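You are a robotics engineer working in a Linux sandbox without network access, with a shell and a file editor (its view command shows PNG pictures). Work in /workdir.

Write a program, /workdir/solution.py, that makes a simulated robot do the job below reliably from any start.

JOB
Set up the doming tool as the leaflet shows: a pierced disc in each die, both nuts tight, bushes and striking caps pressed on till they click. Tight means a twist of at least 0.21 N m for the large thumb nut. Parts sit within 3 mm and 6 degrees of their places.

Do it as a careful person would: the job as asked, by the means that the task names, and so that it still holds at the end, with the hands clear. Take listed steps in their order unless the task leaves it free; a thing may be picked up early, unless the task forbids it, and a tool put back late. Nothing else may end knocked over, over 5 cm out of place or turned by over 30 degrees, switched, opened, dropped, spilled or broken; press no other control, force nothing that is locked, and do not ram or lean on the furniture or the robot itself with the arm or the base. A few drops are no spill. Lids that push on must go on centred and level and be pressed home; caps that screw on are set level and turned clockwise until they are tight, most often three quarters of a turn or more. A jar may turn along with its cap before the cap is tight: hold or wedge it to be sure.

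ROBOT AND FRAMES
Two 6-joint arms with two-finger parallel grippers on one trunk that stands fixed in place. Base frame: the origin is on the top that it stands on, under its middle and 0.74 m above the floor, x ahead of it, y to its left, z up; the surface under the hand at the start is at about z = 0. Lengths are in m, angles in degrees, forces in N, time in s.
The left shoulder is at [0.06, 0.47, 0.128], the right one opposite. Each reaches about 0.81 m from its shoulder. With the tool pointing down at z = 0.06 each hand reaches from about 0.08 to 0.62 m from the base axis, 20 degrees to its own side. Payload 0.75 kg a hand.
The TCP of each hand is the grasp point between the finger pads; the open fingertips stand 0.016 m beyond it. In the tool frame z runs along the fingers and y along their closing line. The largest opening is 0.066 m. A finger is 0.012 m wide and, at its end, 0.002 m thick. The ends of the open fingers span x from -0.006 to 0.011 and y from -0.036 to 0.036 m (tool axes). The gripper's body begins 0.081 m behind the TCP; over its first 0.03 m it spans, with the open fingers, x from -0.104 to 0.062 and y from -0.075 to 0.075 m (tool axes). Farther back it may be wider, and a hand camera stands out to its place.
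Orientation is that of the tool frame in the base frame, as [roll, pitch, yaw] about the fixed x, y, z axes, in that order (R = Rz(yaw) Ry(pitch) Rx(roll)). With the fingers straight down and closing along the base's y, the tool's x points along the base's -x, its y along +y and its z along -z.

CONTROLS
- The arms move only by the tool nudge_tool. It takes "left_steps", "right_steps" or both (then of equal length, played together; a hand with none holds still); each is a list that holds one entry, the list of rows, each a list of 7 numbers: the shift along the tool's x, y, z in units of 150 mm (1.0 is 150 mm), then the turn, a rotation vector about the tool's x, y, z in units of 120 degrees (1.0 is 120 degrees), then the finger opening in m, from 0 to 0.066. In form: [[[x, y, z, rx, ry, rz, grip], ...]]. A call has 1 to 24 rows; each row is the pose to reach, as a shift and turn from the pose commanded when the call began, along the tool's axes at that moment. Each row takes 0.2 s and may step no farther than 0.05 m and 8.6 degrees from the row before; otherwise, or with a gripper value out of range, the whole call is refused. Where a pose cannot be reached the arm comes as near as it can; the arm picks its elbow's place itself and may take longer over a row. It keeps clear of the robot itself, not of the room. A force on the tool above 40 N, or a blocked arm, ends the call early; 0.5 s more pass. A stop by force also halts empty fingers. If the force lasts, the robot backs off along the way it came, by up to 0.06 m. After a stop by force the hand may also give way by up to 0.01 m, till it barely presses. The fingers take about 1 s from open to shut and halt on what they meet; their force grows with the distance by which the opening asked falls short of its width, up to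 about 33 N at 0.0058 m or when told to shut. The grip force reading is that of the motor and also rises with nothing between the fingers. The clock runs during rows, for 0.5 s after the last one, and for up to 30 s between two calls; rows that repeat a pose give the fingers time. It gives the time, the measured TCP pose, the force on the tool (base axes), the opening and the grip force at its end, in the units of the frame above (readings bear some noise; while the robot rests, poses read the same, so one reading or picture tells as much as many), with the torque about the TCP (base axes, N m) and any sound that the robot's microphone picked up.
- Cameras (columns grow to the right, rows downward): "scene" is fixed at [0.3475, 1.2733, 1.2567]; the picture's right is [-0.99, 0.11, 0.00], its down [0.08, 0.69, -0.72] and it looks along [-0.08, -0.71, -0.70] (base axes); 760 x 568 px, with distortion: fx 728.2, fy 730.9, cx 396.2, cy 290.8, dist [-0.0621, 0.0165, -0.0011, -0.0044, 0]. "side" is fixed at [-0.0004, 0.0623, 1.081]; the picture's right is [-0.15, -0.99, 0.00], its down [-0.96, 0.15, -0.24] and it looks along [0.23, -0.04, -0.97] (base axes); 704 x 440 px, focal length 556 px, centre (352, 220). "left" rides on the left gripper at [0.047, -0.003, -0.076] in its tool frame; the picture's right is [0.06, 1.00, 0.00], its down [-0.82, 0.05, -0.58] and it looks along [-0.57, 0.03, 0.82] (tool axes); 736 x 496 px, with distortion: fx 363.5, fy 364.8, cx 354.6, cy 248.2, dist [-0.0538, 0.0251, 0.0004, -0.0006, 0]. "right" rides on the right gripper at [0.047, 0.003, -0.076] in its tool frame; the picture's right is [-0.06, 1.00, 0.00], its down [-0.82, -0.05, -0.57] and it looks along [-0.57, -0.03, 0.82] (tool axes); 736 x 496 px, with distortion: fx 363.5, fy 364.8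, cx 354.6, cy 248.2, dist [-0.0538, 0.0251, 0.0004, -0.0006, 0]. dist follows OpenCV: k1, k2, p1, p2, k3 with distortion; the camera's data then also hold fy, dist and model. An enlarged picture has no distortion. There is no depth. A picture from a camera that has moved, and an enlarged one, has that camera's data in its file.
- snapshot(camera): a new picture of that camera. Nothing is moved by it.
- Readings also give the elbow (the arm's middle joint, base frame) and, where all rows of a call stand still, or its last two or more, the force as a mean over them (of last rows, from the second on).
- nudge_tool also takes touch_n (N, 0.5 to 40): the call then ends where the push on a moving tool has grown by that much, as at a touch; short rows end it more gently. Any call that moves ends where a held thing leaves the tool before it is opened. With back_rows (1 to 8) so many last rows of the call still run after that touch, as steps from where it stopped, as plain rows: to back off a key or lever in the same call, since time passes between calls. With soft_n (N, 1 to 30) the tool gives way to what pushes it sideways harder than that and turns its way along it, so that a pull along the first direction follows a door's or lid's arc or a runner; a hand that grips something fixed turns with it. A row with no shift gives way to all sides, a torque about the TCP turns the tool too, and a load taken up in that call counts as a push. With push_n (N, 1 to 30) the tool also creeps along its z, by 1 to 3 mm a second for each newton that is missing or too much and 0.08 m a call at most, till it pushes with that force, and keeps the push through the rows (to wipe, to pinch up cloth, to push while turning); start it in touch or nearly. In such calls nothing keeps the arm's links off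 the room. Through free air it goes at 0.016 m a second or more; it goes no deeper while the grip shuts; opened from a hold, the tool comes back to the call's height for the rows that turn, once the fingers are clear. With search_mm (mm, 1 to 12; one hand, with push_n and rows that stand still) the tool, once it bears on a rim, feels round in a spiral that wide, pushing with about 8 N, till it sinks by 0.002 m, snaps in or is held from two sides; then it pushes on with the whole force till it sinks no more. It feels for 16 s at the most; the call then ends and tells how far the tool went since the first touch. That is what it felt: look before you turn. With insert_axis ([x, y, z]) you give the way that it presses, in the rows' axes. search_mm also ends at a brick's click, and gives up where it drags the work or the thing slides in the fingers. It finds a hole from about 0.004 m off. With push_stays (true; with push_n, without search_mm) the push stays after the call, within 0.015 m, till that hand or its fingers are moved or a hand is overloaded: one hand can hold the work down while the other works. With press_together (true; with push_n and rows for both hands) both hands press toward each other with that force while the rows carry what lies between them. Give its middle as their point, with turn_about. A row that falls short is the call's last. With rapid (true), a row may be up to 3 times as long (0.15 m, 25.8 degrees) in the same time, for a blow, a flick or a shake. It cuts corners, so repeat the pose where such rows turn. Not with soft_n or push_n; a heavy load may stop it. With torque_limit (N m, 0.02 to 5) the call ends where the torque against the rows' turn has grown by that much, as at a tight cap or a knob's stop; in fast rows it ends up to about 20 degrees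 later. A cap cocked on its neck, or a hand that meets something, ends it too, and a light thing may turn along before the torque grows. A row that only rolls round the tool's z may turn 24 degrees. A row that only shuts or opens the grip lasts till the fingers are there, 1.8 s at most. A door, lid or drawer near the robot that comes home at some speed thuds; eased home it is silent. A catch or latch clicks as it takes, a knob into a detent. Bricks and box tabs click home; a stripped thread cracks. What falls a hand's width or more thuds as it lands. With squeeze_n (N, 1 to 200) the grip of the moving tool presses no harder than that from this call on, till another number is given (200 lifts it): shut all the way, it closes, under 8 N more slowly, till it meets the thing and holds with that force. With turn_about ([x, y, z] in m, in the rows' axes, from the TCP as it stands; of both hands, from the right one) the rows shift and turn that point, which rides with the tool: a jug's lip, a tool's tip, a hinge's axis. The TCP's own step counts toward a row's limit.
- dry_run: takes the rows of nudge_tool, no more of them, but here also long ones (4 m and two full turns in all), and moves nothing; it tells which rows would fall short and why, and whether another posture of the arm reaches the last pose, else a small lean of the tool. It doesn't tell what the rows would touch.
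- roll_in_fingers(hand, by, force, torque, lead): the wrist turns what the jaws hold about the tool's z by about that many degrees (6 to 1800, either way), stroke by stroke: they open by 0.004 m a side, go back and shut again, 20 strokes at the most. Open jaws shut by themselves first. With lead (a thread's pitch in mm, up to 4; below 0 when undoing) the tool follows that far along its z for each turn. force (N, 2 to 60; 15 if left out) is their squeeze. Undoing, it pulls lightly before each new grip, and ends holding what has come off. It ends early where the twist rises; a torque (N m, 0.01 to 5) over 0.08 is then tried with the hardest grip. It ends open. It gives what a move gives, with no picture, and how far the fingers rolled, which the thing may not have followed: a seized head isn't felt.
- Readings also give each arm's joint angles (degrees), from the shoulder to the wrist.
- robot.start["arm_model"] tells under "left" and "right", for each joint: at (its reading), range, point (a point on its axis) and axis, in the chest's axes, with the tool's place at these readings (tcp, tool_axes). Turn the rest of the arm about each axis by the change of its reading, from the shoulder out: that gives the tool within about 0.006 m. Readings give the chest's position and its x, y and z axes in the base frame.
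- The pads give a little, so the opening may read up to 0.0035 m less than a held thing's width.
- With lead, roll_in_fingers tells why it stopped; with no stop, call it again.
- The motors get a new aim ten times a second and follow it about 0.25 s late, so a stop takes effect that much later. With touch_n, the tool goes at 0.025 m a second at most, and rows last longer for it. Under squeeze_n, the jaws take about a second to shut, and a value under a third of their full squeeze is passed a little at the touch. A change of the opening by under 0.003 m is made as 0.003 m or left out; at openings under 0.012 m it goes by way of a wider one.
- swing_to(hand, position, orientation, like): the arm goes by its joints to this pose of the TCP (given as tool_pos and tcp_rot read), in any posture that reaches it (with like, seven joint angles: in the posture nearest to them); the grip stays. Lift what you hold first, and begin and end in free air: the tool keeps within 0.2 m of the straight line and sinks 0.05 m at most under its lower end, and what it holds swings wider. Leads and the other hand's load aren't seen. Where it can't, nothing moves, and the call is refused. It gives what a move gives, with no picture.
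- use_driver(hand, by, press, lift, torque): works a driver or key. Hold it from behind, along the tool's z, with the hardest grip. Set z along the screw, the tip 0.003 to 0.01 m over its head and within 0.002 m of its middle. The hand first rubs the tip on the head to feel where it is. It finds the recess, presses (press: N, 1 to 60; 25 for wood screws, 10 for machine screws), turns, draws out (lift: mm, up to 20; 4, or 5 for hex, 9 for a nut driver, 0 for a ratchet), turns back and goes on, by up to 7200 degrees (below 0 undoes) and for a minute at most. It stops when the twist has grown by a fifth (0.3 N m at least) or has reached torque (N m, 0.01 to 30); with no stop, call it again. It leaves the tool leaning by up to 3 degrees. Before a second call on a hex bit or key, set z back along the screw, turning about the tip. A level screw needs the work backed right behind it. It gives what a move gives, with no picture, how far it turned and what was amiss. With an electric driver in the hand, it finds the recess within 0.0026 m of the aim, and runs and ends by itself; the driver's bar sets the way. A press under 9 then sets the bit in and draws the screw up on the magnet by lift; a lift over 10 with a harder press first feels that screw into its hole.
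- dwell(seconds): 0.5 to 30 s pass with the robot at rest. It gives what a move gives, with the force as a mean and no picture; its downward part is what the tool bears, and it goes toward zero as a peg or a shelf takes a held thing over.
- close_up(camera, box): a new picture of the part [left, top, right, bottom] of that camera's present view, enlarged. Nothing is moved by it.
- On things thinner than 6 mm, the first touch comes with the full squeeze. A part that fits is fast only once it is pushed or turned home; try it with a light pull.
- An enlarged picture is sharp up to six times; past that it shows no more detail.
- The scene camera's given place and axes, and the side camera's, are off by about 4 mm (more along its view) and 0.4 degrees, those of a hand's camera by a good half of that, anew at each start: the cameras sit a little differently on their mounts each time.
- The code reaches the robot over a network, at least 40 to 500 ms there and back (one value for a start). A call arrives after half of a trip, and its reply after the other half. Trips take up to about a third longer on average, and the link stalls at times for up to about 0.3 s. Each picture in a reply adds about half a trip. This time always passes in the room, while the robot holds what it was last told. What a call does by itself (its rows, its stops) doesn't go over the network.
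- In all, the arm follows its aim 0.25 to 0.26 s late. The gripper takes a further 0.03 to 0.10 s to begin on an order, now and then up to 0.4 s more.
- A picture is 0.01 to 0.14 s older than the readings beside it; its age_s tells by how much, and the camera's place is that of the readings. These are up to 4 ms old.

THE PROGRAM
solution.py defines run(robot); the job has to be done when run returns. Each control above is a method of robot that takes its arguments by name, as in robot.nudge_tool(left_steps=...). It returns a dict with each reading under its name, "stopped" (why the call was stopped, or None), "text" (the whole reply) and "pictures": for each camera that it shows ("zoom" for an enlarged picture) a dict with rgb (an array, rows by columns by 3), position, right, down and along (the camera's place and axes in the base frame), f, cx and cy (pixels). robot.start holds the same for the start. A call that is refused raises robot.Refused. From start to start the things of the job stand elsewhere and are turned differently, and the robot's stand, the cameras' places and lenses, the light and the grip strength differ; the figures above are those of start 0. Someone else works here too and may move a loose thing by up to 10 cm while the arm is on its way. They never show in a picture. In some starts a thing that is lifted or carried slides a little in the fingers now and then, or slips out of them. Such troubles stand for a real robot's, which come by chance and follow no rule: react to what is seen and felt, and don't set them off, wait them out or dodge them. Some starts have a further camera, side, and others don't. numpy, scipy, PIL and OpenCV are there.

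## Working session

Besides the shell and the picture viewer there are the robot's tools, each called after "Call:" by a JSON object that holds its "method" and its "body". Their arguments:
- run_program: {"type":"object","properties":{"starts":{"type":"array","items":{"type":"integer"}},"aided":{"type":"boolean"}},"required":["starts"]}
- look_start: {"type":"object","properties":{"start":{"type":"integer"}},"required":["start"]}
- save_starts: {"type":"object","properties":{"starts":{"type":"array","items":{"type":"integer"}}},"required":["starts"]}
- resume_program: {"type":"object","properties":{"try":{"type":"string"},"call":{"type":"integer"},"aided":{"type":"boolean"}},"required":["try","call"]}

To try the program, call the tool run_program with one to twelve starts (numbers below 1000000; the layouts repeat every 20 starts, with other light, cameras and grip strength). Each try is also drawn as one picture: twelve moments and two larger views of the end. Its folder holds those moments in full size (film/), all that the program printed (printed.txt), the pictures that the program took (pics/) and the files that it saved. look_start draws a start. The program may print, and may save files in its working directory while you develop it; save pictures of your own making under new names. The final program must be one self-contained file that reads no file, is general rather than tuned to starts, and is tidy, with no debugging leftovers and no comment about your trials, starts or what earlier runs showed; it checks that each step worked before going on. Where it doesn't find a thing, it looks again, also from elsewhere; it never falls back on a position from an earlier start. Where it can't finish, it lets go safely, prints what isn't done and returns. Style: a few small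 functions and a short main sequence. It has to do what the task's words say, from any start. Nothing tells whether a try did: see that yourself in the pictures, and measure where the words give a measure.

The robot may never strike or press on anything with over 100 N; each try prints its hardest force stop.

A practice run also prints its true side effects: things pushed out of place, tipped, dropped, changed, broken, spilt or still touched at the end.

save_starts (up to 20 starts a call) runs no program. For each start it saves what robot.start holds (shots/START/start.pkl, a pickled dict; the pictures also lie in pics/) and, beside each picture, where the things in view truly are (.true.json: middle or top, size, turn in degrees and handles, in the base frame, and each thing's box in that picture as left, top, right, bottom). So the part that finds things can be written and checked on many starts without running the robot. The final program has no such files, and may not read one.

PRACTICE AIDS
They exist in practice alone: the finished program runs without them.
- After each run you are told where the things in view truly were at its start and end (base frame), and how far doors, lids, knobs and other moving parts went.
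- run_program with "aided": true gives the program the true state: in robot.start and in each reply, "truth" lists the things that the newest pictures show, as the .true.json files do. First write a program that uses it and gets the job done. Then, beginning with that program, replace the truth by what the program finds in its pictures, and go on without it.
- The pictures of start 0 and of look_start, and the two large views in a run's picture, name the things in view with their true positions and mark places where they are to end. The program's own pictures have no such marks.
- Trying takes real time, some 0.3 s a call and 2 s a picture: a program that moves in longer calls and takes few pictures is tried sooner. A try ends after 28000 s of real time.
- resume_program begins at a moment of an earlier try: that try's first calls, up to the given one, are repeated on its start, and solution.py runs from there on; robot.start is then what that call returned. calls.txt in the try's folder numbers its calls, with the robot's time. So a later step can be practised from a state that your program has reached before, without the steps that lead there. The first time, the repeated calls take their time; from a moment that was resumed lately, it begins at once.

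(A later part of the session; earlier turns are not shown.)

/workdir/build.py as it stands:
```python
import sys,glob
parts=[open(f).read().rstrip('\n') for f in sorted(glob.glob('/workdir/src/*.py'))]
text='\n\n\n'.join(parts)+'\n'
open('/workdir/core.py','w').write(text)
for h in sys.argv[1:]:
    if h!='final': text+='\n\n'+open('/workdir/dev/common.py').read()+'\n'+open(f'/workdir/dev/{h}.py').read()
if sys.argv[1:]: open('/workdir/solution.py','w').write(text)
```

```bash
cd /workdir && cat dev/resume.json && python3 build.py full && cat lg.sh seg.sh && df -h /workdir | tail -1 && du -sh runs
```

```text
{}
#!/bin/bash
# lg.sh RUN : short logs
for d in /workdir/runs/$1_*; do echo "--- $(basename $d) $(tail -n 2 $d/printed.txt 2>/dev/null | cut -c1-200 | tr '\n' ' ')"; grep -v -E " (check|hand|assembly|grip|stroke|lowered|press|leg|seat) |checkpoint|HEARD" $d/log.txt | sed -E 's/found .*MISSING/found MISSING/; s/found [a-z]{3}\[.*/found/' | cut -c1-${2:-170}; echo "snaps $(grep -c snap $d/log.txt) lowerings $(grep -c lowered $d/log.txt) stagings $(grep -c STAGE $d/log.txt) slid $(grep -c SLID $d/log.txt)"; done
#!/bin/bash
# seg.sh RUN a b [w]
awk -v a=$2 -v b=$3 '{if($1+0>0)n=$1+0} n>=a && n<=b' /workdir/runs/$1/log.txt | grep -v -E "checkpoint" | sed -E 's/ +[0-9]+s / /; s/bolster assembly/asm/; s/(found ).*MISSING/\1MISSING/' | cut -c1-${4:-200}
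/dev/vda        252G  5.1G   77G   7% /
3.6G	runs
```

Call:
{"method": "run_program", "body": {"starts": [42,43,44,45,46,47,48,49,50,51,52,53], "aided": true}}

```text
start 42: the program ran to its end; ended at 1458 s after 817 calls; force stops 0; side effects: none; picture: runs/044_start42/film.png
truly, at the start (base frame, m): die bolster middle [0.274, -0.098, 0.046], turned 40.0 degrees; guide plate middle [0.33, -0.446, 0.026], turned -5.0 degrees; cup die middle [0.423, 0.229, 0.024], turned -87.0 degrees; pierced disc middle [0.342, 0.247, 0.024], turned -87.0 degrees; post sleeve middle [0.281, 0.186, 0.03], turned 84.0 degrees; thick washer middle [0.276, 0.253, 0.021], turned -87.0 degrees; doming punch middle [0.431, -0.284, 0.044], turned -95.0 degrees; cup die middle [0.436, 0.11, 0.024], turned -123.0 degrees; pierced disc middle [0.346, 0.172, 0.024], turned -87.0 degrees; post sleeve middle [0.308, 0.087, 0.03], turned -120.0 degrees; thick washer middle [0.283, 0.138, 0.021], turned -87.0 degrees; doming punch middle [0.424, -0.368, 0.044], turned -95.0 degrees; large thumb nut middle [0.237, 0.211, 0.017], turned -87.0 degrees; guide bush middle [0.344, -0.276, 0.02], turned -95.0 degrees; striking cap middle [0.259, -0.269, 0.019], turned -95.0 degrees; large thumb nut middle [0.226, 0.106, 0.017], turned -54.0 degrees
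truly, at the end (base frame, m): die bolster middle [0.274, -0.098, 0.046], turned 40.0 degrees; guide plate middle [0.275, -0.097, 0.065], turned 40.0 degrees; cup die middle [0.247, -0.121, 0.033], turned -156.0 degrees; pierced disc middle [0.302, -0.074, 0.046], turned -92.0 degrees; post sleeve middle [0.199, -0.16, 0.039], turned 48.0 degrees; thick washer middle [0.349, -0.035, 0.072], turned -119.0 degrees; doming punch middle [0.247, -0.12, 0.082], turned -100.0 degrees; cup die middle [0.302, -0.074, 0.033], turned 112.0 degrees; pierced disc middle [0.247, -0.121, 0.046], turned -137.0 degrees; post sleeve middle [0.349, -0.035, 0.039], turned -139.0 degrees; thick washer middle [0.199, -0.161, 0.072], turned 54.0 degrees; doming punch middle [0.302, -0.074, 0.082], turned -84.0 degrees; large thumb nut middle [0.35, -0.035, 0.081], turned 176.0 degrees; guide bush middle [0.302, -0.074, 0.071], turned -70.0 degrees; striking cap middle [0.247, -0.12, 0.12], turned -52.0 degrees; large thumb nut middle [0.199, -0.16, 0.081], turned 126.0 degrees

start 43: the program ran to its end; ended at 1178 s after 723 calls; force stops 0; side effects: none; picture: runs/044_start43/film.png
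truly, at the start (base frame, m): die bolster middle [0.239, -0.123, 0.046], turned -161.0 degrees; guide plate middle [0.295, -0.505, 0.026], turned 0.0 degrees; cup die middle [0.379, 0.201, 0.024], turned -10.0 degrees; pierced disc middle [0.297, 0.206, 0.024], turned -90.0 degrees; post sleeve middle [0.336, -0.016, 0.011], turned -179.0 degrees; thick washer middle [0.232, 0.215, 0.021], turned -90.0 degrees; doming punch middle [0.383, -0.335, 0.044], turned -90.0 degrees; cup die middle [0.381, 0.111, 0.024], turned 150.0 degrees; pierced disc middle [0.297, 0.131, 0.024], turned -90.0 degrees; post sleeve middle [0.179, 0.025, 0.03], turned 170.0 degrees; thick washer middle [0.232, 0.1, 0.021], turned -90.0 degrees; doming punch middle [0.383, -0.42, 0.044], turned -90.0 degrees; large thumb nut middle [0.19, 0.175, 0.017], turned -90.0 degrees; guide bush middle [0.25, -0.291, 0.018], turned 51.0 degrees; striking cap middle [0.164, -0.345, 0.017], turned -147.0 degrees; large thumb nut middle [0.185, 0.132, 0.017], turned 95.0 degrees
truly, at the end (base frame, m): die bolster middle [0.239, -0.123, 0.046], turned -161.0 degrees; guide plate middle [0.238, -0.123, 0.065], turned 19.0 degrees; cup die middle [0.204, -0.135, 0.033], turned -65.0 degrees; pierced disc middle [0.273, -0.112, 0.046], turned -85.0 degrees; post sleeve middle [0.146, -0.155, 0.039], turned -100.0 degrees; thick washer middle [0.146, -0.155, 0.072], turned -100.0 degrees; doming punch middle [0.272, -0.112, 0.082], turned -85.0 degrees; cup die middle [0.273, -0.112, 0.033], turned 154.0 degrees; pierced disc middle [0.204, -0.135, 0.046], turned -115.0 degrees; post sleeve middle [0.331, -0.092, 0.039], turned 140.0 degrees; thick washer middle [0.331, -0.092, 0.072], turned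 -113.0 degrees; doming punch middle [0.203, -0.135, 0.082], turned -86.0 degrees; large thumb nut middle [0.146, -0.155, 0.081], turned 123.0 degrees; guide bush middle [0.204, -0.135, 0.071], turned 28.0 degrees; striking cap middle [0.203, -0.135, 0.118], turned -148.0 degrees; large thumb nut middle [0.331, -0.092, 0.081], turned 61.0 degrees

start 44: the program ran to its end; ended at 1456 s after 824 calls; force stops 5, the hardest at 40 N; side effects: none; picture: runs/044_start44/film.png
truly, at the start (base frame, m): die bolster middle [0.282, -0.135, 0.046], turned -166.0 degrees; guide plate middle [0.345, -0.505, 0.026], turned 0.0 degrees; cup die middle [0.434, 0.207, 0.024], turned 88.0 degrees; pierced disc middle [0.349, 0.204, 0.024], turned -93.0 degrees; post sleeve middle [0.356, 0.043, 0.03], turned -161.0 degrees; thick washer middle [0.285, 0.218, 0.021], turned -93.0 degrees; doming punch middle [0.44, -0.242, 0.018], turned -1.0 degrees; cup die middle [0.422, 0.073, 0.024], turned -93.0 degrees; pierced disc middle [0.345, 0.129, 0.024], turned -93.0 degrees; post sleeve middle [0.22, 0.115, 0.03], turned -104.0 degrees; thick washer middle [0.278, 0.103, 0.021], turned -93.0 degrees; doming punch middle [0.408, -0.385, 0.044], turned 174.0 degrees; large thumb nut middle [0.271, 0.171, 0.017], turned 80.0 degrees; guide bush middle [0.327, -0.314, 0.02], turned -144.0 degrees; striking cap middle [0.26, -0.335, 0.019], turned -90.0 degrees; large thumb nut middle [0.224, 0.041, 0.017], turned -23.0 degrees
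truly, at the end (base frame, m): die bolster middle [0.282, -0.135, 0.046], turned -166.0 degrees; guide plate middle [0.282, -0.135, 0.065], turned 14.0 degrees; cup die middle [0.246, -0.143, 0.033], turned 71.0 degrees; pierced disc middle [0.316, -0.127, 0.046], turned 72.0 degrees; post sleeve middle [0.377, -0.112, 0.039], turned -172.0 degrees; thick washer middle [0.186, -0.158, 0.072], turned 101.0 degrees; doming punch middle [0.246, -0.143, 0.082], turned -72.0 degrees; cup die middle [0.317, -0.127, 0.033], turned -78.0 degrees; pierced disc middle [0.247, -0.144, 0.046], turned -126.0 degrees; post sleeve middle [0.187, -0.158, 0.039], turned -120.0 degrees; thick washer middle [0.378, -0.112, 0.072], turned 90.0 degrees; doming punch middle [0.317, -0.127, 0.082], turned -126.0 degrees; large thumb nut middle [0.187, -0.158, 0.081], turned 114.0 degrees; guide bush middle [0.317, -0.126, 0.071], turned -114.0 degrees; striking cap middle [0.247, -0.143, 0.12], turned -62.0 degrees; large thumb nut middle [0.377, -0.112, 0.081], turned -162.0 degrees

start 45: the program ran to its end; ended at 1081 s after 712 calls; force stops 0; side effects: none; picture: runs/044_start45/film.png
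truly, at the start (base frame, m): die bolster middle [0.229, 0.028, 0.046], turned 7.0 degrees; guide plate middle [0.28, -0.317, 0.026], turned -1.0 degrees; cup die middle [0.38, 0.382, 0.024], turned -90.0 degrees; pierced disc middle [0.3, 0.405, 0.024], turned -90.0 degrees; post sleeve middle [0.3, 0.252, 0.03], turned -90.0 degrees; thick washer middle [0.235, 0.415, 0.021], turned -90.0 degrees; doming punch middle [0.379, -0.081, 0.035], turned -111.0 degrees; cup die middle [0.38, 0.278, 0.024], turned -90.0 degrees; pierced disc middle [0.3, 0.33, 0.024], turned -90.0 degrees; post sleeve middle [0.31, 0.201, 0.021], turned 47.0 degrees; thick washer middle [0.235, 0.3, 0.021], turned -90.0 degrees; doming punch middle [0.37, -0.234, 0.044], turned -91.0 degrees; large thumb nut middle [0.199, 0.231, 0.017], turned -4.0 degrees; guide bush middle [0.313, -0.159, 0.02], turned -178.0 degrees; striking cap middle [0.208, -0.166, 0.019], turned -148.0 degrees; large thumb nut middle [0.221, 0.341, 0.017], turned -94.0 degrees
truly, at the end (base frame, m): die bolster middle [0.229, 0.029, 0.046], turned 7.0 degrees; guide plate middle [0.229, 0.029, 0.065], turned 7.0 degrees; cup die middle [0.193, 0.024, 0.033], turned -65.0 degrees; pierced disc middle [0.192, 0.024, 0.046], turned -130.0 degrees; post sleeve middle [0.326, 0.041, 0.039], turned -91.0 degrees; thick washer middle [0.132, 0.017, 0.072], turned -114.0 degrees; doming punch middle [0.265, 0.033, 0.082], turned -163.0 degrees; cup die middle [0.265, 0.032, 0.033], turned -67.0 degrees; pierced disc middle [0.265, 0.032, 0.046], turned -93.0 degrees; post sleeve middle [0.131, 0.017, 0.039], turned 37.0 degrees; thick washer middle [0.326, 0.04, 0.072], turned -101.0 degrees; doming punch middle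 [0.193, 0.024, 0.082], turned -53.0 degrees; large thumb nut middle [0.132, 0.017, 0.081], turned 70.0 degrees; guide bush middle [0.193, 0.024, 0.071], turned -151.0 degrees; striking cap middle [0.193, 0.024, 0.118], turned -125.0 degrees; large thumb nut middle [0.326, 0.04, 0.081], turned -105.0 degrees

start 46: the program ran to its end; ended at 1195 s after 778 calls; force stops 0; side effects: none; picture: runs/044_start46/film.png
truly, at the start (base frame, m): die bolster middle [0.293, -0.103, 0.046], turned 154.0 degrees; guide plate middle [0.324, -0.444, 0.026], turned -3.0 degrees; cup die middle [0.427, 0.264, 0.024], turned 10.0 degrees; pierced disc middle [0.35, 0.255, 0.024], turned -90.0 degrees; post sleeve middle [0.211, 0.04, 0.011], turned -179.0 degrees; thick washer middle [0.285, 0.265, 0.021], turned -90.0 degrees; doming punch middle [0.422, -0.279, 0.044], turned -93.0 degrees; cup die middle [0.43, 0.128, 0.024], turned -90.0 degrees; pierced disc middle [0.35, 0.18, 0.024], turned -90.0 degrees; post sleeve middle [0.222, 0.174, 0.03], turned -148.0 degrees; thick washer middle [0.285, 0.15, 0.021], turned -90.0 degrees; doming punch middle [0.417, -0.364, 0.044], turned -93.0 degrees; large thumb nut middle [0.272, 0.194, 0.017], turned -113.0 degrees; guide bush middle [0.343, -0.266, 0.02], turned -44.0 degrees; striking cap middle [0.24, -0.25, 0.019], turned 73.0 degrees; large thumb nut middle [0.307, 0.089, 0.017], turned -101.0 degrees
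truly, at the end (base frame, m): die bolster middle [0.293, -0.104, 0.046], turned 153.0 degrees; guide plate middle [0.292, -0.104, 0.065], turned -27.0 degrees; cup die middle [0.261, -0.088, 0.033], turned 14.0 degrees; pierced disc middle [0.324, -0.12, 0.046], turned 14.0 degrees; post sleeve middle [0.381, -0.148, 0.039], turned -173.0 degrees; thick washer middle [0.205, -0.06, 0.072], turned -14.0 degrees; doming punch middle [0.26, -0.088, 0.082], turned -76.0 degrees; cup die middle [0.324, -0.12, 0.033], turned -103.0 degrees; pierced disc middle [0.261, -0.087, 0.046], turned -117.0 degrees; post sleeve middle [0.205, -0.06, 0.039], turned -160.0 degrees; thick washer middle [0.38, -0.148, 0.072], turned 93.0 degrees; doming punch middle [0.324, -0.12, 0.082], turned -75.0 degrees; large thumb nut middle [0.38, -0.148, 0.081], turned 94.0 degrees; guide bush middle [0.26, -0.088, 0.071], turned -41.0 degrees; striking cap middle [0.324, -0.12, 0.118], turned 105.0 degrees; large thumb nut middle [0.205, -0.06, 0.081], turned -143.0 degrees

start 47: the program ran to its end; ended at 2695 s after 1523 calls; force stops 6, the hardest at 40 N; side effects: none; picture: runs/044_start47/film.png
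truly, at the start (base frame, m): die bolster middle [0.288, -0.039, 0.046], turned -91.0 degrees; guide plate middle [0.345, -0.405, 0.026], turned 0.0 degrees; cup die middle [0.423, 0.322, 0.024], turned -141.0 degrees; pierced disc middle [0.35, 0.305, 0.024], turned -90.0 degrees; post sleeve middle [0.224, 0.223, 0.03], turned -153.0 degrees; thick washer middle [0.285, 0.315, 0.021], turned -90.0 degrees; doming punch middle [0.425, -0.134, 0.018], turned 3.0 degrees; cup die middle [0.435, 0.143, 0.024], turned 56.0 degrees; pierced disc middle [0.35, 0.23, 0.024], turned -90.0 degrees; post sleeve middle [0.298, 0.099, 0.02], turned -36.0 degrees; thick washer middle [0.285, 0.2, 0.021], turned -90.0 degrees; doming punch middle [0.433, -0.32, 0.044], turned -90.0 degrees; large thumb nut middle [0.243, 0.275, 0.017], turned -90.0 degrees; guide bush middle [0.348, -0.217, 0.02], turned 77.0 degrees; striking cap middle [0.263, -0.205, 0.019], turned 167.0 degrees; large thumb nut middle [0.228, 0.327, 0.017], turned 58.0 degrees
truly, at the end (base frame, m): die bolster middle [0.288, -0.039, 0.046], turned -91.0 degrees; guide plate middle [0.288, -0.038, 0.065], turned 89.0 degrees; cup die middle [0.287, -0.074, 0.033], turned -178.0 degrees; pierced disc middle [0.287, -0.074, 0.046], turned -120.0 degrees; post sleeve middle [0.289, 0.06, 0.039], turned -152.0 degrees; thick washer middle [0.29, 0.059, 0.072], turned -114.0 degrees; doming punch middle [0.179, 0.004, 0.018], turned 15.0 degrees; cup die middle [0.288, -0.003, 0.033], turned 57.0 degrees; pierced disc middle [0.288, -0.003, 0.046], turned -106.0 degrees; post sleeve middle [0.285, -0.136, 0.039], turned 45.0 degrees; thick washer middle [0.285, -0.137, 0.072], turned -77.0 degrees;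 doming punch middle [0.287, -0.002, 0.082], turned -91.0 degrees; large thumb nut middle [0.29, 0.059, 0.081], turned -129.0 degrees; guide bush middle [0.287, -0.074, 0.071], turned 95.0 degrees; striking cap middle [0.287, -0.002, 0.118], turned -111.0 degrees; large thumb nut middle [0.285, -0.137, 0.081], turned -47.0 degrees

start 48: the program ran to its end; ended at 1325 s after 756 calls; force stops 0; side effects: none; picture: runs/044_start48/film.png
truly, at the start (base frame, m): die bolster middle [0.322, -0.038, 0.046], turned -13.0 degrees; guide plate middle [0.345, -0.405, 0.026], turned 0.0 degrees; cup die middle [0.437, 0.258, 0.024], turned -40.0 degrees; pierced disc middle [0.35, 0.305, 0.024], turned -90.0 degrees; post sleeve middle [0.289, 0.124, 0.03], turned 135.0 degrees; thick washer middle [0.285, 0.315, 0.021], turned -90.0 degrees; doming punch middle [0.432, -0.143, 0.018], turned -177.0 degrees; cup die middle [0.43, 0.178, 0.024], turned -90.0 degrees; pierced disc middle [0.35, 0.23, 0.024], turned -90.0 degrees; post sleeve middle [0.278, 0.275, 0.03], turned -109.0 degrees; thick washer middle [0.285, 0.2, 0.021], turned -90.0 degrees; doming punch middle [0.433, -0.32, 0.044], turned -90.0 degrees; large thumb nut middle [0.224, 0.147, 0.017], turned -52.0 degrees; guide bush middle [0.345, -0.185, 0.016], turned -93.0 degrees; striking cap middle [0.246, -0.242, 0.019], turned -25.0 degrees; large thumb nut middle [0.372, 0.108, 0.009], turned 15.0 degrees
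truly, at the end (base frame, m): die bolster middle [0.322, -0.038, 0.046], turned -13.0 degrees; guide plate middle [0.321, -0.038, 0.065], turned -13.0 degrees; cup die middle [0.357, -0.047, 0.033], turned -53.0 degrees; pierced disc middle [0.357, -0.046, 0.046], turned -117.0 degrees; post sleeve middle [0.417, -0.06, 0.039], turned 61.0 degrees; thick washer middle [0.227, -0.016, 0.072], turned -129.0 degrees; doming punch middle [0.357, -0.046, 0.082], turned -110.0 degrees; cup die middle [0.287, -0.029, 0.033], turned -89.0 degrees; pierced disc middle [0.287, -0.029, 0.046], turned -119.0 degrees; post sleeve middle [0.226, -0.016, 0.039], turned -122.0 degrees; thick washer middle [0.417, -0.061, 0.072], turned 57.0 degrees; doming punch middle [0.286, -0.029, 0.082], turned -88.0 degrees; large thumb nut middle [0.227, -0.015, 0.081], turned -95.0 degrees; guide bush middle [0.356, -0.046, 0.071], turned -151.0 degrees; striking cap middle [0.357, -0.047, 0.118], turned -9.0 degrees; large thumb nut middle [0.417, -0.061, 0.081], turned -32.0 degrees

start 49: the program ran to its end; ended at 1491 s after 791 calls; force stops 0; side effects: none; picture: runs/044_start49/film.png
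truly, at the start (base frame, m): die bolster middle [0.24, 0.047, 0.046], turned 34.0 degrees; guide plate middle [0.274, -0.305, 0.026], turned -7.0 degrees; cup die middle [0.38, 0.382, 0.024], turned -90.0 degrees; pierced disc middle [0.3, 0.405, 0.024], turned -90.0 degrees; post sleeve middle [0.149, 0.203, 0.011], turned -43.0 degrees; thick washer middle [0.235, 0.415, 0.021], turned -90.0 degrees; doming punch middle [0.381, -0.146, 0.044], turned -97.0 degrees; cup die middle [0.38, 0.278, 0.024], turned -90.0 degrees; pierced disc middle [0.3, 0.33, 0.024], turned -90.0 degrees; post sleeve middle [0.382, 0.204, 0.021], turned 37.0 degrees; thick washer middle [0.235, 0.3, 0.021], turned -90.0 degrees; doming punch middle [0.371, -0.231, 0.044], turned -97.0 degrees; large thumb nut middle [0.204, 0.351, 0.017], turned 143.0 degrees; guide bush middle [0.303, -0.107, 0.02], turned 2.0 degrees; striking cap middle [0.198, -0.117, 0.019], turned 94.0 degrees; large thumb nut middle [0.281, 0.277, 0.017], turned -91.0 degrees
truly, at the end (base frame, m): die bolster middle [0.24, 0.047, 0.046], turned 34.0 degrees; guide plate middle [0.24, 0.047, 0.065], turned 34.0 degrees; cup die middle [0.21, 0.027, 0.033], turned -130.0 degrees; pierced disc middle [0.209, 0.027, 0.046], turned -177.0 degrees; post sleeve middle [0.158, -0.008, 0.039], turned -134.0 degrees; thick washer middle [0.158, -0.007, 0.072], turned -161.0 degrees; doming punch middle [0.21, 0.027, 0.082], turned -77.0 degrees; cup die middle [0.27, 0.067, 0.033], turned -130.0 degrees; pierced disc middle [0.27, 0.067, 0.046], turned -144.0 degrees; post sleeve middle [0.321, 0.101, 0.039], turned 85.0 degrees; thick washer middle [0.321, 0.102, 0.072], turned -103.0 degrees; doming punch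 middle [0.27, 0.067, 0.082], turned -77.0 degrees; large thumb nut middle [0.321, 0.101, 0.081], turned 131.0 degrees; guide bush middle [0.27, 0.068, 0.071], turned 5.0 degrees; striking cap middle [0.27, 0.067, 0.12], turned 113.0 degrees; large thumb nut middle [0.158, -0.008, 0.081], turned -144.0 degrees

start 50: the program ran to its end; ended at 1186 s after 781 calls; force stops 0; side effects: none; picture: runs/044_start50/film.png
truly, at the start (base frame, m): die bolster middle [0.3, -0.14, 0.046], turned -90.0 degrees; guide plate middle [0.345, -0.505, 0.026], turned 0.0 degrees; cup die middle [0.433, 0.154, 0.024], turned 94.0 degrees; pierced disc middle [0.35, 0.205, 0.024], turned -90.0 degrees; post sleeve middle [0.287, 0.143, 0.03], turned -177.0 degrees; thick washer middle [0.285, 0.215, 0.021], turned -90.0 degrees; doming punch middle [0.433, -0.335, 0.044], turned -90.0 degrees; cup die middle [0.421, 0.038, 0.024], turned 153.0 degrees; pierced disc middle [0.35, 0.13, 0.024], turned -90.0 degrees; post sleeve middle [0.262, 0.029, 0.03], turned 156.0 degrees; thick washer middle [0.285, 0.1, 0.021], turned -90.0 degrees; doming punch middle [0.433, -0.42, 0.044], turned -90.0 degrees; large thumb nut middle [0.224, 0.201, 0.017], turned -5.0 degrees; guide bush middle [0.312, -0.349, 0.02], turned -13.0 degrees; striking cap middle [0.221, -0.286, 0.015], turned -150.0 degrees; large thumb nut middle [0.243, 0.08, 0.017], turned -90.0 degrees
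truly, at the end (base frame, m): die bolster middle [0.3, -0.14, 0.046], turned -90.0 degrees; guide plate middle [0.3, -0.14, 0.065], turned 90.0 degrees; cup die middle [0.3, -0.176, 0.033], turned 47.0 degrees; pierced disc middle [0.3, -0.176, 0.046], turned 60.0 degrees; post sleeve middle [0.3, -0.238, 0.039], turned -161.0 degrees; thick washer middle [0.3, -0.042, 0.072], turned -107.0 degrees; doming punch middle [0.3, -0.103, 0.082], turned -90.0 degrees; cup die middle [0.3, -0.103, 0.033], turned 137.0 degrees; pierced disc middle [0.3, -0.103, 0.046], turned -121.0 degrees; post sleeve middle [0.3, -0.041, 0.039], turned 142.0 degrees; thick washer middle [0.301, -0.238, 0.072], turned 98.0 degrees; doming punch middle [0.299, -0.176, 0.082], turned -105.0 degrees; large thumb nut middle [0.3, -0.238, 0.081], turned -131.0 degrees; guide bush middle [0.3, -0.104, 0.071], turned 19.0 degrees; striking cap middle [0.299, -0.176, 0.118], turned -165.0 degrees; large thumb nut middle [0.3, -0.042, 0.081], turned -146.0 degrees

start 51: the program ran to its end; ended at 3465 s after 1703 calls; force stops 0; side effects: none; picture: runs/044_start51/film.png
truly, at the start (base frame, m): die bolster middle [0.27, -0.089, 0.046], turned -100.0 degrees; guide plate middle [0.345, -0.455, 0.026], turned 0.0 degrees; cup die middle [0.425, 0.283, 0.024], turned 52.0 degrees; pierced disc middle [0.35, 0.255, 0.024], turned -90.0 degrees; post sleeve middle [0.41, 0.043, 0.011], turned 173.0 degrees; thick washer middle [0.285, 0.265, 0.021], turned -90.0 degrees; doming punch middle [0.443, -0.191, 0.018], turned 0.0 degrees; cup die middle [0.43, 0.128, 0.024], turned -90.0 degrees; pierced disc middle [0.35, 0.18, 0.024], turned -90.0 degrees; post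 sleeve middle [0.288, 0.071, 0.03], turned -115.0 degrees; thick washer middle [0.285, 0.15, 0.021], turned -90.0 degrees; doming punch middle [0.433, -0.37, 0.044], turned -90.0 degrees; large thumb nut middle [0.235, 0.248, 0.017], turned -59.0 degrees; guide bush middle [0.345, -0.285, 0.02], turned -90.0 degrees; striking cap middle [0.239, -0.307, 0.019], turned 62.0 degrees; large thumb nut middle [0.243, 0.13, 0.017], turned -90.0 degrees
truly, at the end (base frame, m): die bolster middle [0.27, -0.088, 0.046], turned -100.0 degrees; guide plate middle [0.27, -0.088, 0.065], turned 79.0 degrees; cup die middle [0.263, -0.124, 0.033], turned 27.0 degrees; pierced disc middle [0.264, -0.124, 0.046], turned -102.0 degrees; post sleeve middle [0.253, -0.184, 0.039], turned -86.0 degrees; thick washer middle [0.287, 0.008, 0.072], turned -124.0 degrees; doming punch middle [0.264, -0.124, 0.082], turned -43.0 degrees; cup die middle [0.276, -0.053, 0.033], turned 4.0 degrees; pierced disc middle [0.275, -0.053, 0.046], turned -116.0 degrees; post sleeve middle [0.287, 0.008, 0.039], turned -125.0 degrees; thick washer middle [0.252, -0.184, 0.072], turned -76.0 degrees; doming punch middle [0.432, -0.37, 0.044], turned -93.0 degrees; large thumb nut middle [0.253, -0.185, 0.081], turned -143.0 degrees; guide bush middle [0.276, -0.053, 0.071], turned -59.0 degrees; striking cap middle [0.269, -0.05, 0.104], turned -131.0 degrees; large thumb nut middle [0.287, 0.008, 0.081], turned 167.0 degrees

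start 52: the program ran to its end; ended at 2209 s after 983 calls; force stops 0; side effects: none; picture: runs/044_start52/film.png
truly, at the start (base frame, m): die bolster middle [0.233, -0.096, 0.046], turned -89.0 degrees; guide plate middle [0.299, -0.468, 0.026], turned 2.0 degrees; cup die middle [0.381, 0.207, 0.024], turned 75.0 degrees; pierced disc middle [0.3, 0.255, 0.024], turned -90.0 degrees; post sleeve middle [0.199, 0.04, 0.021], turned 12.0 degrees; thick washer middle [0.235, 0.265, 0.021], turned -90.0 degrees; doming punch middle [0.381, -0.295, 0.044], turned -88.0 degrees; cup die middle [0.38, 0.128, 0.024], turned -90.0 degrees; pierced disc middle [0.3, 0.18, 0.024], turned -90.0 degrees; post sleeve middle [0.326, 0.111, 0.03], turned -176.0 degrees; thick washer middle [0.235, 0.15, 0.021], turned -90.0 degrees; doming punch middle [0.384, -0.38, 0.044], turned -88.0 degrees; large thumb nut middle [0.296, 0.06, 0.009], turned -83.0 degrees; guide bush middle [0.303, -0.275, 0.02], turned 101.0 degrees; striking cap middle [0.194, -0.319, 0.019], turned 3.0 degrees; large thumb nut middle [0.181, 0.199, 0.017], turned 157.0 degrees
truly, at the end (base frame, m): die bolster middle [0.233, -0.096, 0.046], turned -89.0 degrees; guide plate middle [0.299, -0.468, 0.026], turned 2.0 degrees; cup die middle [0.232, -0.06, 0.033], turned -72.0 degrees; pierced disc middle [0.233, -0.059, 0.048], turned 7.0 degrees; post sleeve middle [0.199, 0.04, 0.021], turned 12.0 degrees; thick washer middle [0.235, 0.265, 0.021], turned -90.0 degrees; doming punch middle [0.381, -0.295, 0.044], turned -88.0 degrees; cup die middle [0.234, -0.133, 0.033], turned -60.0 degrees; pierced disc middle [0.232, -0.06, 0.046], turned -82.0 degrees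; post sleeve middle [0.326, 0.111, 0.03], turned -176.0 degrees; thick washer middle [0.235, 0.15, 0.021], turned -90.0 degrees; doming punch middle [0.384, -0.38, 0.044], turned -88.0 degrees; large thumb nut middle [0.296, 0.06, 0.009], turned -83.0 degrees; guide bush middle [0.303, -0.275, 0.02], turned 101.0 degrees; striking cap middle [0.194, -0.319, 0.019], turned 3.0 degrees; large thumb nut middle [0.181, 0.199, 0.017], turned 157.0 degrees

start 53: the program ran to its end; ended at 1320 s after 870 calls; force stops 0; side effects: none; picture: runs/044_start53/film.png
truly, at the start (base frame, m): die bolster middle [0.319, -0.143, 0.046], turned 34.0 degrees; guide plate middle [0.351, -0.506, 0.026], turned 1.0 degrees; cup die middle [0.415, 0.157, 0.024], turned 174.0 degrees; pierced disc middle [0.35, 0.205, 0.024], turned -90.0 degrees; post sleeve middle [0.42, 0.218, 0.03], turned 131.0 degrees; thick washer middle [0.285, 0.215, 0.021], turned -90.0 degrees; doming punch middle [0.436, -0.335, 0.044], turned -89.0 degrees; cup die middle [0.431, 0.035, 0.024], turned -21.0 degrees; pierced disc middle [0.35, 0.13, 0.024], turned -90.0 degrees; post sleeve middle [0.223, 0.049, 0.03], turned -43.0 degrees; thick washer middle [0.285, 0.1, 0.021], turned -90.0 degrees; doming punch middle [0.437, -0.42, 0.044], turned -89.0 degrees; large thumb nut middle [0.246, 0.153, 0.017], turned 72.0 degrees; guide bush middle [0.348, -0.336, 0.02], turned -89.0 degrees; striking cap middle [0.263, -0.338, 0.019], turned -89.0 degrees; large thumb nut middle [0.306, 0.002, 0.008], turned -127.0 degrees
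truly, at the end (base frame, m): die bolster middle [0.319, -0.143, 0.046], turned 34.0 degrees; guide plate middle [0.319, -0.143, 0.065], turned 34.0 degrees; cup die middle [0.289, -0.164, 0.033], turned 117.0 degrees; pierced disc middle [0.289, -0.163, 0.046], turned -70.0 degrees; post sleeve middle [0.239, -0.198, 0.039], turned 86.0 degrees; thick washer middle [0.238, -0.198, 0.072], turned -98.0 degrees; doming punch middle [0.349, -0.123, 0.082], turned -99.0 degrees; cup die middle [0.348, -0.122, 0.033], turned -33.0 degrees; pierced disc middle [0.348, -0.123, 0.046], turned -68.0 degrees; post sleeve middle [0.399, -0.088, 0.039], turned -69.0 degrees; thick washer middle [0.4, -0.087, 0.072], turned -113.0 degrees; doming punch middle [0.289, -0.163, 0.082], turned -99.0 degrees; large thumb nut middle [0.238, -0.198, 0.081], turned -161.0 degrees; guide bush middle [0.348, -0.123, 0.071], turned -70.0 degrees; striking cap middle [0.349, -0.123, 0.118], turned -70.0 degrees; large thumb nut middle [0.4, -0.087, 0.081], turned -162.0 degrees
```

```bash
cd /workdir && ./lg.sh 044 200
```

```text
--- 044_start42 
   34   68s l  found
   STOP 44 nudge_tool stopped in row 5 (left hand): the held thing left the tool; the comman [0.3813, 0.2027, 0.137] [-1.4, 2.1, -1.6] [41.1, 19.0, 0.0, 82.1, -2.7, 87.8, -28.9]
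die: stopped in row 5 (left hand): the held thing left the tool; the commanded pose is now the measured one
   70  158s r  found
washer: it doesn't sit in its seat
  351  635s r  found
cap: it isn't where it should be
  786 1408s r  found
DONE
snaps 4 lowerings 19 stagings 0 slid 2
--- 044_start43 
   34   64s l  found
DONE
snaps 4 lowerings 18 stagings 0 slid 0
--- 044_start44 
   34   66s l  found
   STOP 46 nudge_tool stopped in row 5 (right hand): the force on the tool passed its limit  [0.4042, 0.0658, 0.0948] [-8.5, -12.0, -5.6] [56.2, 56.5, 0.0, 25.5, 3.6, 81.4, -2.2]
   STOP 48 nudge_tool stopped in row 4 (right hand): the force on the tool passed its limit  [0.4095, 0.0604, 0.0798] [-7.0, -8.4, -8.3] [55.6, 56.8, 0.0, 27.4, 3.4, 80.4, -2.1]
   STOP 50 nudge_tool stopped in row 4 (right hand): the force on the tool passed its limit  [0.4116, 0.0631, 0.1087] [0.9, 2.5, -2.2] [55.7, 56.2, 0.0, 23.5, 3.0, 82.5, -1.9]
die: stopped in row 4 (right hand): the force on the tool passed its limit at 40 N (the readings are from after the stop); the commanded pose is now the measured one
   STOP 52 nudge_tool stopped in row 3 (right hand): the force on the tool passed its limit  [0.4044, 0.0533, 0.0895] [0.8, 1.2, -1.7] [55.8, 55.2, 0.0, 28.5, 2.6, 82.4, -1.5]
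   STOP 54 nudge_tool stopped in row 4 (right hand): the force on the tool passed its limit  [0.4037, 0.0514, 0.0907] [1.4, 1.7, -1.2] [55.6, 54.7, 0.0, 29.2, 3.0, 82.5, -1.7]
   85  168s l  found
die: it isn't where it should be
  118  243s r  found
DONE
snaps 4 lowerings 20 stagings 1 slid 0
--- 044_start45 
   35   62s l  found
DONE
snaps 4 lowerings 18 stagings 0 slid 1
--- 044_start46 
   34   59s l  found
DONE
snaps 4 lowerings 19 stagings 2 slid 1
--- 044_start47 
   35   59s l  found
   STOP 45 nudge_tool stopped in row 4 (left hand): the held thing left the tool; the comman [0.4281, 0.1485, 0.1457] [-10.5, 9.7, -3.4] [40.0, 27.8, 0.0, 66.1, 2.7, 87.0, -17.9]
die: stopped in row 4 (left hand): the held thing left the tool; the commanded pose is now the measured one
   68  137s l  found
   STOP 77 nudge_tool stopped in row 4 (left hand): the held thing left the tool; the comman [0.3928, 0.3192, 0.1433] [-4.2, 1.1, -1.3] [23.1, 4.5, 0.0, 100.9, 2.4, 76.6, -20.7]
die: stopped in row 4 (left hand): the held thing left the tool; the commanded pose is now the measured one
  100  191s l  found
   STOP 702 nudge_tool stopped in row 4 (left hand): the force on the tool passed its limit a [0.42, -0.1136, 0.0722] [1.8, -2.9, 0.0] [49.9, 52.0, 0.0, 50.0, 43.8, 46.8, -56.1]
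   STOP 704 nudge_tool stopped in row 5 (left hand): the force on the tool passed its limit a [0.4165, -0.1121, 0.0785] [-14.2, 16.7, -4.9] [50.2, 52.0, 0.0, 47.7, 40.0, 50.0, -49.9]
   STOP 706 nudge_tool stopped in row 5 (left hand): the force on the tool passed its limit a [0.4164, -0.1169, 0.0946] [-14.9, 16.7, -4.6] [50.5, 51.7, 0.0, 45.4, 39.1, 51.1, -49.4]
punch: stopped in row 5 (left hand): the force on the tool passed its limit at 40 N (the readings are from after the stop); the commanded pose is now the measured one
   STOP 708 nudge_tool stopped in row 6 (left hand): the force on the tool passed its limit a [0.405, -0.1083, 0.1166] [-12.8, 17.4, -5.8] [51.0, 50.0, 0.0, 42.6, 34.3, 58.2, -41.9]
   STOP 710 nudge_tool stopped in row 4 (left hand): the force on the tool passed its limit a [0.3909, -0.1129, 0.1219] [-11.0, 15.5, -6.6] [52.3, 48.5, 0.0, 44.3, 34.0, 57.8, -42.0]
   STOP 712 nudge_tool stopped in row 4 (left hand): the force on the tool passed its limit a [0.3805, -0.1075, 0.1211] [-13.0, 15.4, -6.5] [52.9, 47.3, 0.0, 46.0, 32.9, 59.3, -40.6]
punch: stopped in row 4 (left hand): the force on the tool passed its limit at 40 N (the readings are from after the stop); the commanded pose is now the measured one
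punch: it isn't where it should be
  752 1145s r  found
cap: it isn't where it should be
  818 1244s r  found
cap: it doesn't sit in its seat
  867 1322s r  found MISSING ['cap']
  882 1356s l  found MISSING ['cap']
  895 1381s l  found MISSING ['cap']
  911 1415s r  found MISSING ['cap']
  927 1450s l  found MISSING ['cap']
  943 1486s r  found MISSING ['cap']
  959 1522s l  found MISSING ['cap']
  974 1553s r  found MISSING ['cap']
cap: no part was found that the fingers can take
  997 1595s r  found
cap: it isn't where it should be
 1023 1646s r  found MISSING ['cap']
 1038 1680s l  found MISSING ['cap']
 1051 1706s l  found MISSING ['cap']
 1067 1740s r  found MISSING ['cap']
 1082 1773s l  found MISSING ['cap']
 1098 1808s r  found MISSING ['cap']
 1114 1845s l  found MISSING ['cap']
 1129 1876s r  found MISSING ['cap']
cap: no part was found that the fingers can take
 1152 1919s r  found
cap: it isn't where it should be
 1178 1967s r  found MISSING ['cap']
 1193 2000s l  found MISSING ['cap']
 1206 2027s l  found MISSING ['cap']
 1222 2062s r  found MISSING ['cap']
 1238 2097s l  found MISSING ['cap']
 1254 2137s r  found MISSING ['cap']
 1270 2174s l  found MISSING ['cap']
 1285 2206s r  found MISSING ['cap']
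cap: no part was found that the fingers can take
 1308 2249s r  found
cap: it isn't where it should be
 1334 2296s r  found
cap: it isn't where it should be
 1360 2346s r  found
cap: it isn't where it should be
 1388 2400s r  found MISSING ['cap']
 1403 2436s l  found MISSING ['cap']
 1416 2463s l  found MISSING ['cap']
 1432 2498s r  found MISSING ['cap']
 1448 2532s l  found MISSING ['cap']
 1464 2570s r  found MISSING ['cap']
 1480 2608s l  found MISSING ['cap']
 1495 2640s r  found MISSING ['cap']
cap: no part was found that the fingers can take
 1518 2683s r  found
cap: it isn't where it should be
GAVE UP gave up on a cap
snaps 3 lowerings 18 stagings 0 slid 6
--- 044_start48 
   35   69s l  found
DONE
snaps 4 lowerings 19 stagings 1 slid 0
--- 044_start49 
   35   72s l  found
sleeve: it isn't where it should be
  177  359s l  found MISSING ['sleeve']
  190  391s l  found MISSING ['sleeve']
  203  422s l  found
DONE
snaps 4 lowerings 18 stagings 2 slid 0
--- 044_start50 
   34   60s l  found
DONE
snaps 4 lowerings 19 stagings 2 slid 0
--- 044_start51 
   34   63s l  found
   STOP 612 nudge_tool stopped in row 5 (right hand): the held thing left the tool; the comma [0.4375, -0.3666, 0.0974] [-0.4, -1.0, 0.5] [16.3, 9.9, 0.0, 102.9, -2.1, 65.9, -43.8]
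punch: stopped in row 5 (right hand): the held thing left the tool; the commanded pose is now the measured one
  636 1065s r  found
cap: it doesn't sit in its seat
  715 1205s r  found MISSING ['cap']
cap: it doesn't sit in its seat
  770 1306s r  found
cap: it isn't where it should be
  800 1373s r  found MISSING ['cap']
cap: no part was found that the fingers can take
  827 1432s r  found MISSING ['cap']
cap: it doesn't sit in its seat
  882 1540s r  found MISSING ['cap']
  897 1574s l  found MISSING ['cap']
  910 1603s l  found MISSING ['cap']
  926 1641s r  found MISSING ['cap']
  941 1676s l  found MISSING ['cap']
  957 1715s r  found MISSING ['cap']
  973 1754s l  found MISSING ['cap']
  989 1788s r  found MISSING ['cap']
cap: no part was found that the fingers can take
 1012 1834s r  found MISSING ['cap']
 1027 1868s l  found MISSING ['cap']
 1040 1897s l  found MISSING ['cap']
 1056 1934s r  found MISSING ['cap']
 1071 1969s l  found MISSING ['cap']
 1087 2010s r  found MISSING ['cap']
cap: it isn't where it should be
 1118 2081s r  found MISSING ['cap']
 1133 2117s l  found MISSING ['cap']
 1146 2147s l  found MISSING ['cap']
 1162 2187s r  found MISSING ['cap']
 1177 2222s l  found MISSING ['cap']
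 1193 2262s r  found MISSING ['cap']
 1209 2302s l  found MISSING ['cap']
 1225 2336s r  found MISSING ['cap']
cap: no part was found that the fingers can take
 1248 2383s r  found MISSING ['cap']
 1263 2417s l  found MISSING ['cap']
 1276 2448s l  found MISSING ['cap']
 1292 2486s r  found MISSING ['cap']
 1307 2521s l  found MISSING ['cap']
 1323 2562s r  found MISSING ['cap']
 1339 2602s l  found MISSING ['cap']
 1355 2636s r  found MISSING ['cap']
cap: no part was found that the fingers can take
 1378 2681s r  found MISSING ['cap']
 1393 2715s l  found MISSING ['cap']
 1406 2749s l  found MISSING ['cap']
 1422 2788s r  found MISSING ['cap']
 1437 2824s l  found MISSING ['cap']
 1453 2865s r  found MISSING ['cap']
 1469 2908s l  found MISSING ['cap']
 1485 2943s r  found MISSING ['cap']
cap: no part was found that the fingers can take
 1508 2990s r  found MISSING ['cap']
 1523 3024s l  found MISSING ['cap']
 1536 3056s l  found MISSING ['cap']
 1552 3096s r  found MISSING ['cap']
 1567 3131s l  found MISSING ['cap']
 1583 3173s r  found MISSING ['cap']
 1599 3216s l  found MISSING ['cap']
 1615 3251s r  found MISSING ['cap']
cap: no part was found that the fingers can take
 1638 3297s r  found MISSING ['cap']
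 1653 3331s l  found MISSING ['cap']
 1666 3363s l  found MISSING ['cap']
 1682 3403s r  found MISSING ['cap']
 1697 3438s l  found MISSING ['cap']
GAVE UP dev call limit
snaps 2 lowerings 18 stagings 1 slid 4
--- 044_start52 
   34   67s l  found
disc: it doesn't sit in its seat
  156  309s l  found MISSING ['disc']
disc: it doesn't sit in its seat
  261  516s l  found MISSING ['disc']
  275  548s l  found
disc: no part was found that the fingers can take
  297  593s l  found MISSING ['disc']
  311  626s l  found
disc: no part was found that the fingers can take
  333  672s l  found MISSING ['disc']
  347  704s l  found MISSING ['disc']
  360  732s l  found MISSING ['disc']
  376  770s r  found MISSING ['disc']
  391  809s l  found MISSING ['disc']
  407  845s r  found MISSING ['disc']
  423  883s l  found MISSING ['disc']
  439  920s r  found MISSING ['disc']
disc: no part was found that the fingers can take
  462  976s r  found MISSING ['disc']
  477 1014s l  found MISSING ['disc']
  490 1042s l  found MISSING ['disc']
disc: no part was found that the fingers can take
  512 1092s l  found MISSING ['disc']
  526 1125s l  found MISSING ['disc']
  539 1153s l  found MISSING ['disc']
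  555 1190s r  found MISSING ['disc']
  570 1226s l  found MISSING ['disc']
  586 1263s r  found MISSING ['disc']
  602 1300s l  found MISSING ['disc']
  618 1338s r  found
disc: it isn't where it should be
  645 1408s r  found MISSING ['disc']
disc: no part was found that the fingers can take
  669 1464s l  found MISSING ['disc']
  683 1497s l  found MISSING ['disc']
  696 1525s l  found MISSING ['disc']
  712 1564s r  found MISSING ['disc']
  727 1600s l  found MISSING ['disc']
  743 1637s r  found MISSING ['disc']
  759 1676s l  found MISSING ['disc']
  775 1714s r  found MISSING ['disc']
disc: no part was found that the fingers can take
  798 1768s r  found MISSING ['disc']
  813 1809s l  found MISSING ['disc']
  826 1837s l  found MISSING ['disc']
  842 1872s r  found MISSING ['disc']
  857 1908s l  found MISSING ['disc']
  873 1945s r  found MISSING ['disc']
  889 1982s l  found MISSING ['disc']
  905 2019s r  found MISSING ['disc']
disc: no part was found that the fingers can take
  929 2080s r  found MISSING ['disc']
  944 2120s l  found
disc: no part was found that the fingers can take
  966 2165s l  found MISSING ['disc']
  980 2198s l  found
disc: no part was found that the fingers can take
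GAVE UP gave up on a disc
snaps 0 lowerings 4 stagings 0 slid 0
--- 044_start53 
   34   60s l  found
sleeve: it isn't where it should be
  241  412s r  found
washer: it can't be set down as it is held
washer: it isn't where it should be
  391  623s r  found
DONE
snaps 4 lowerings 24 stagings 2 slid 2
```

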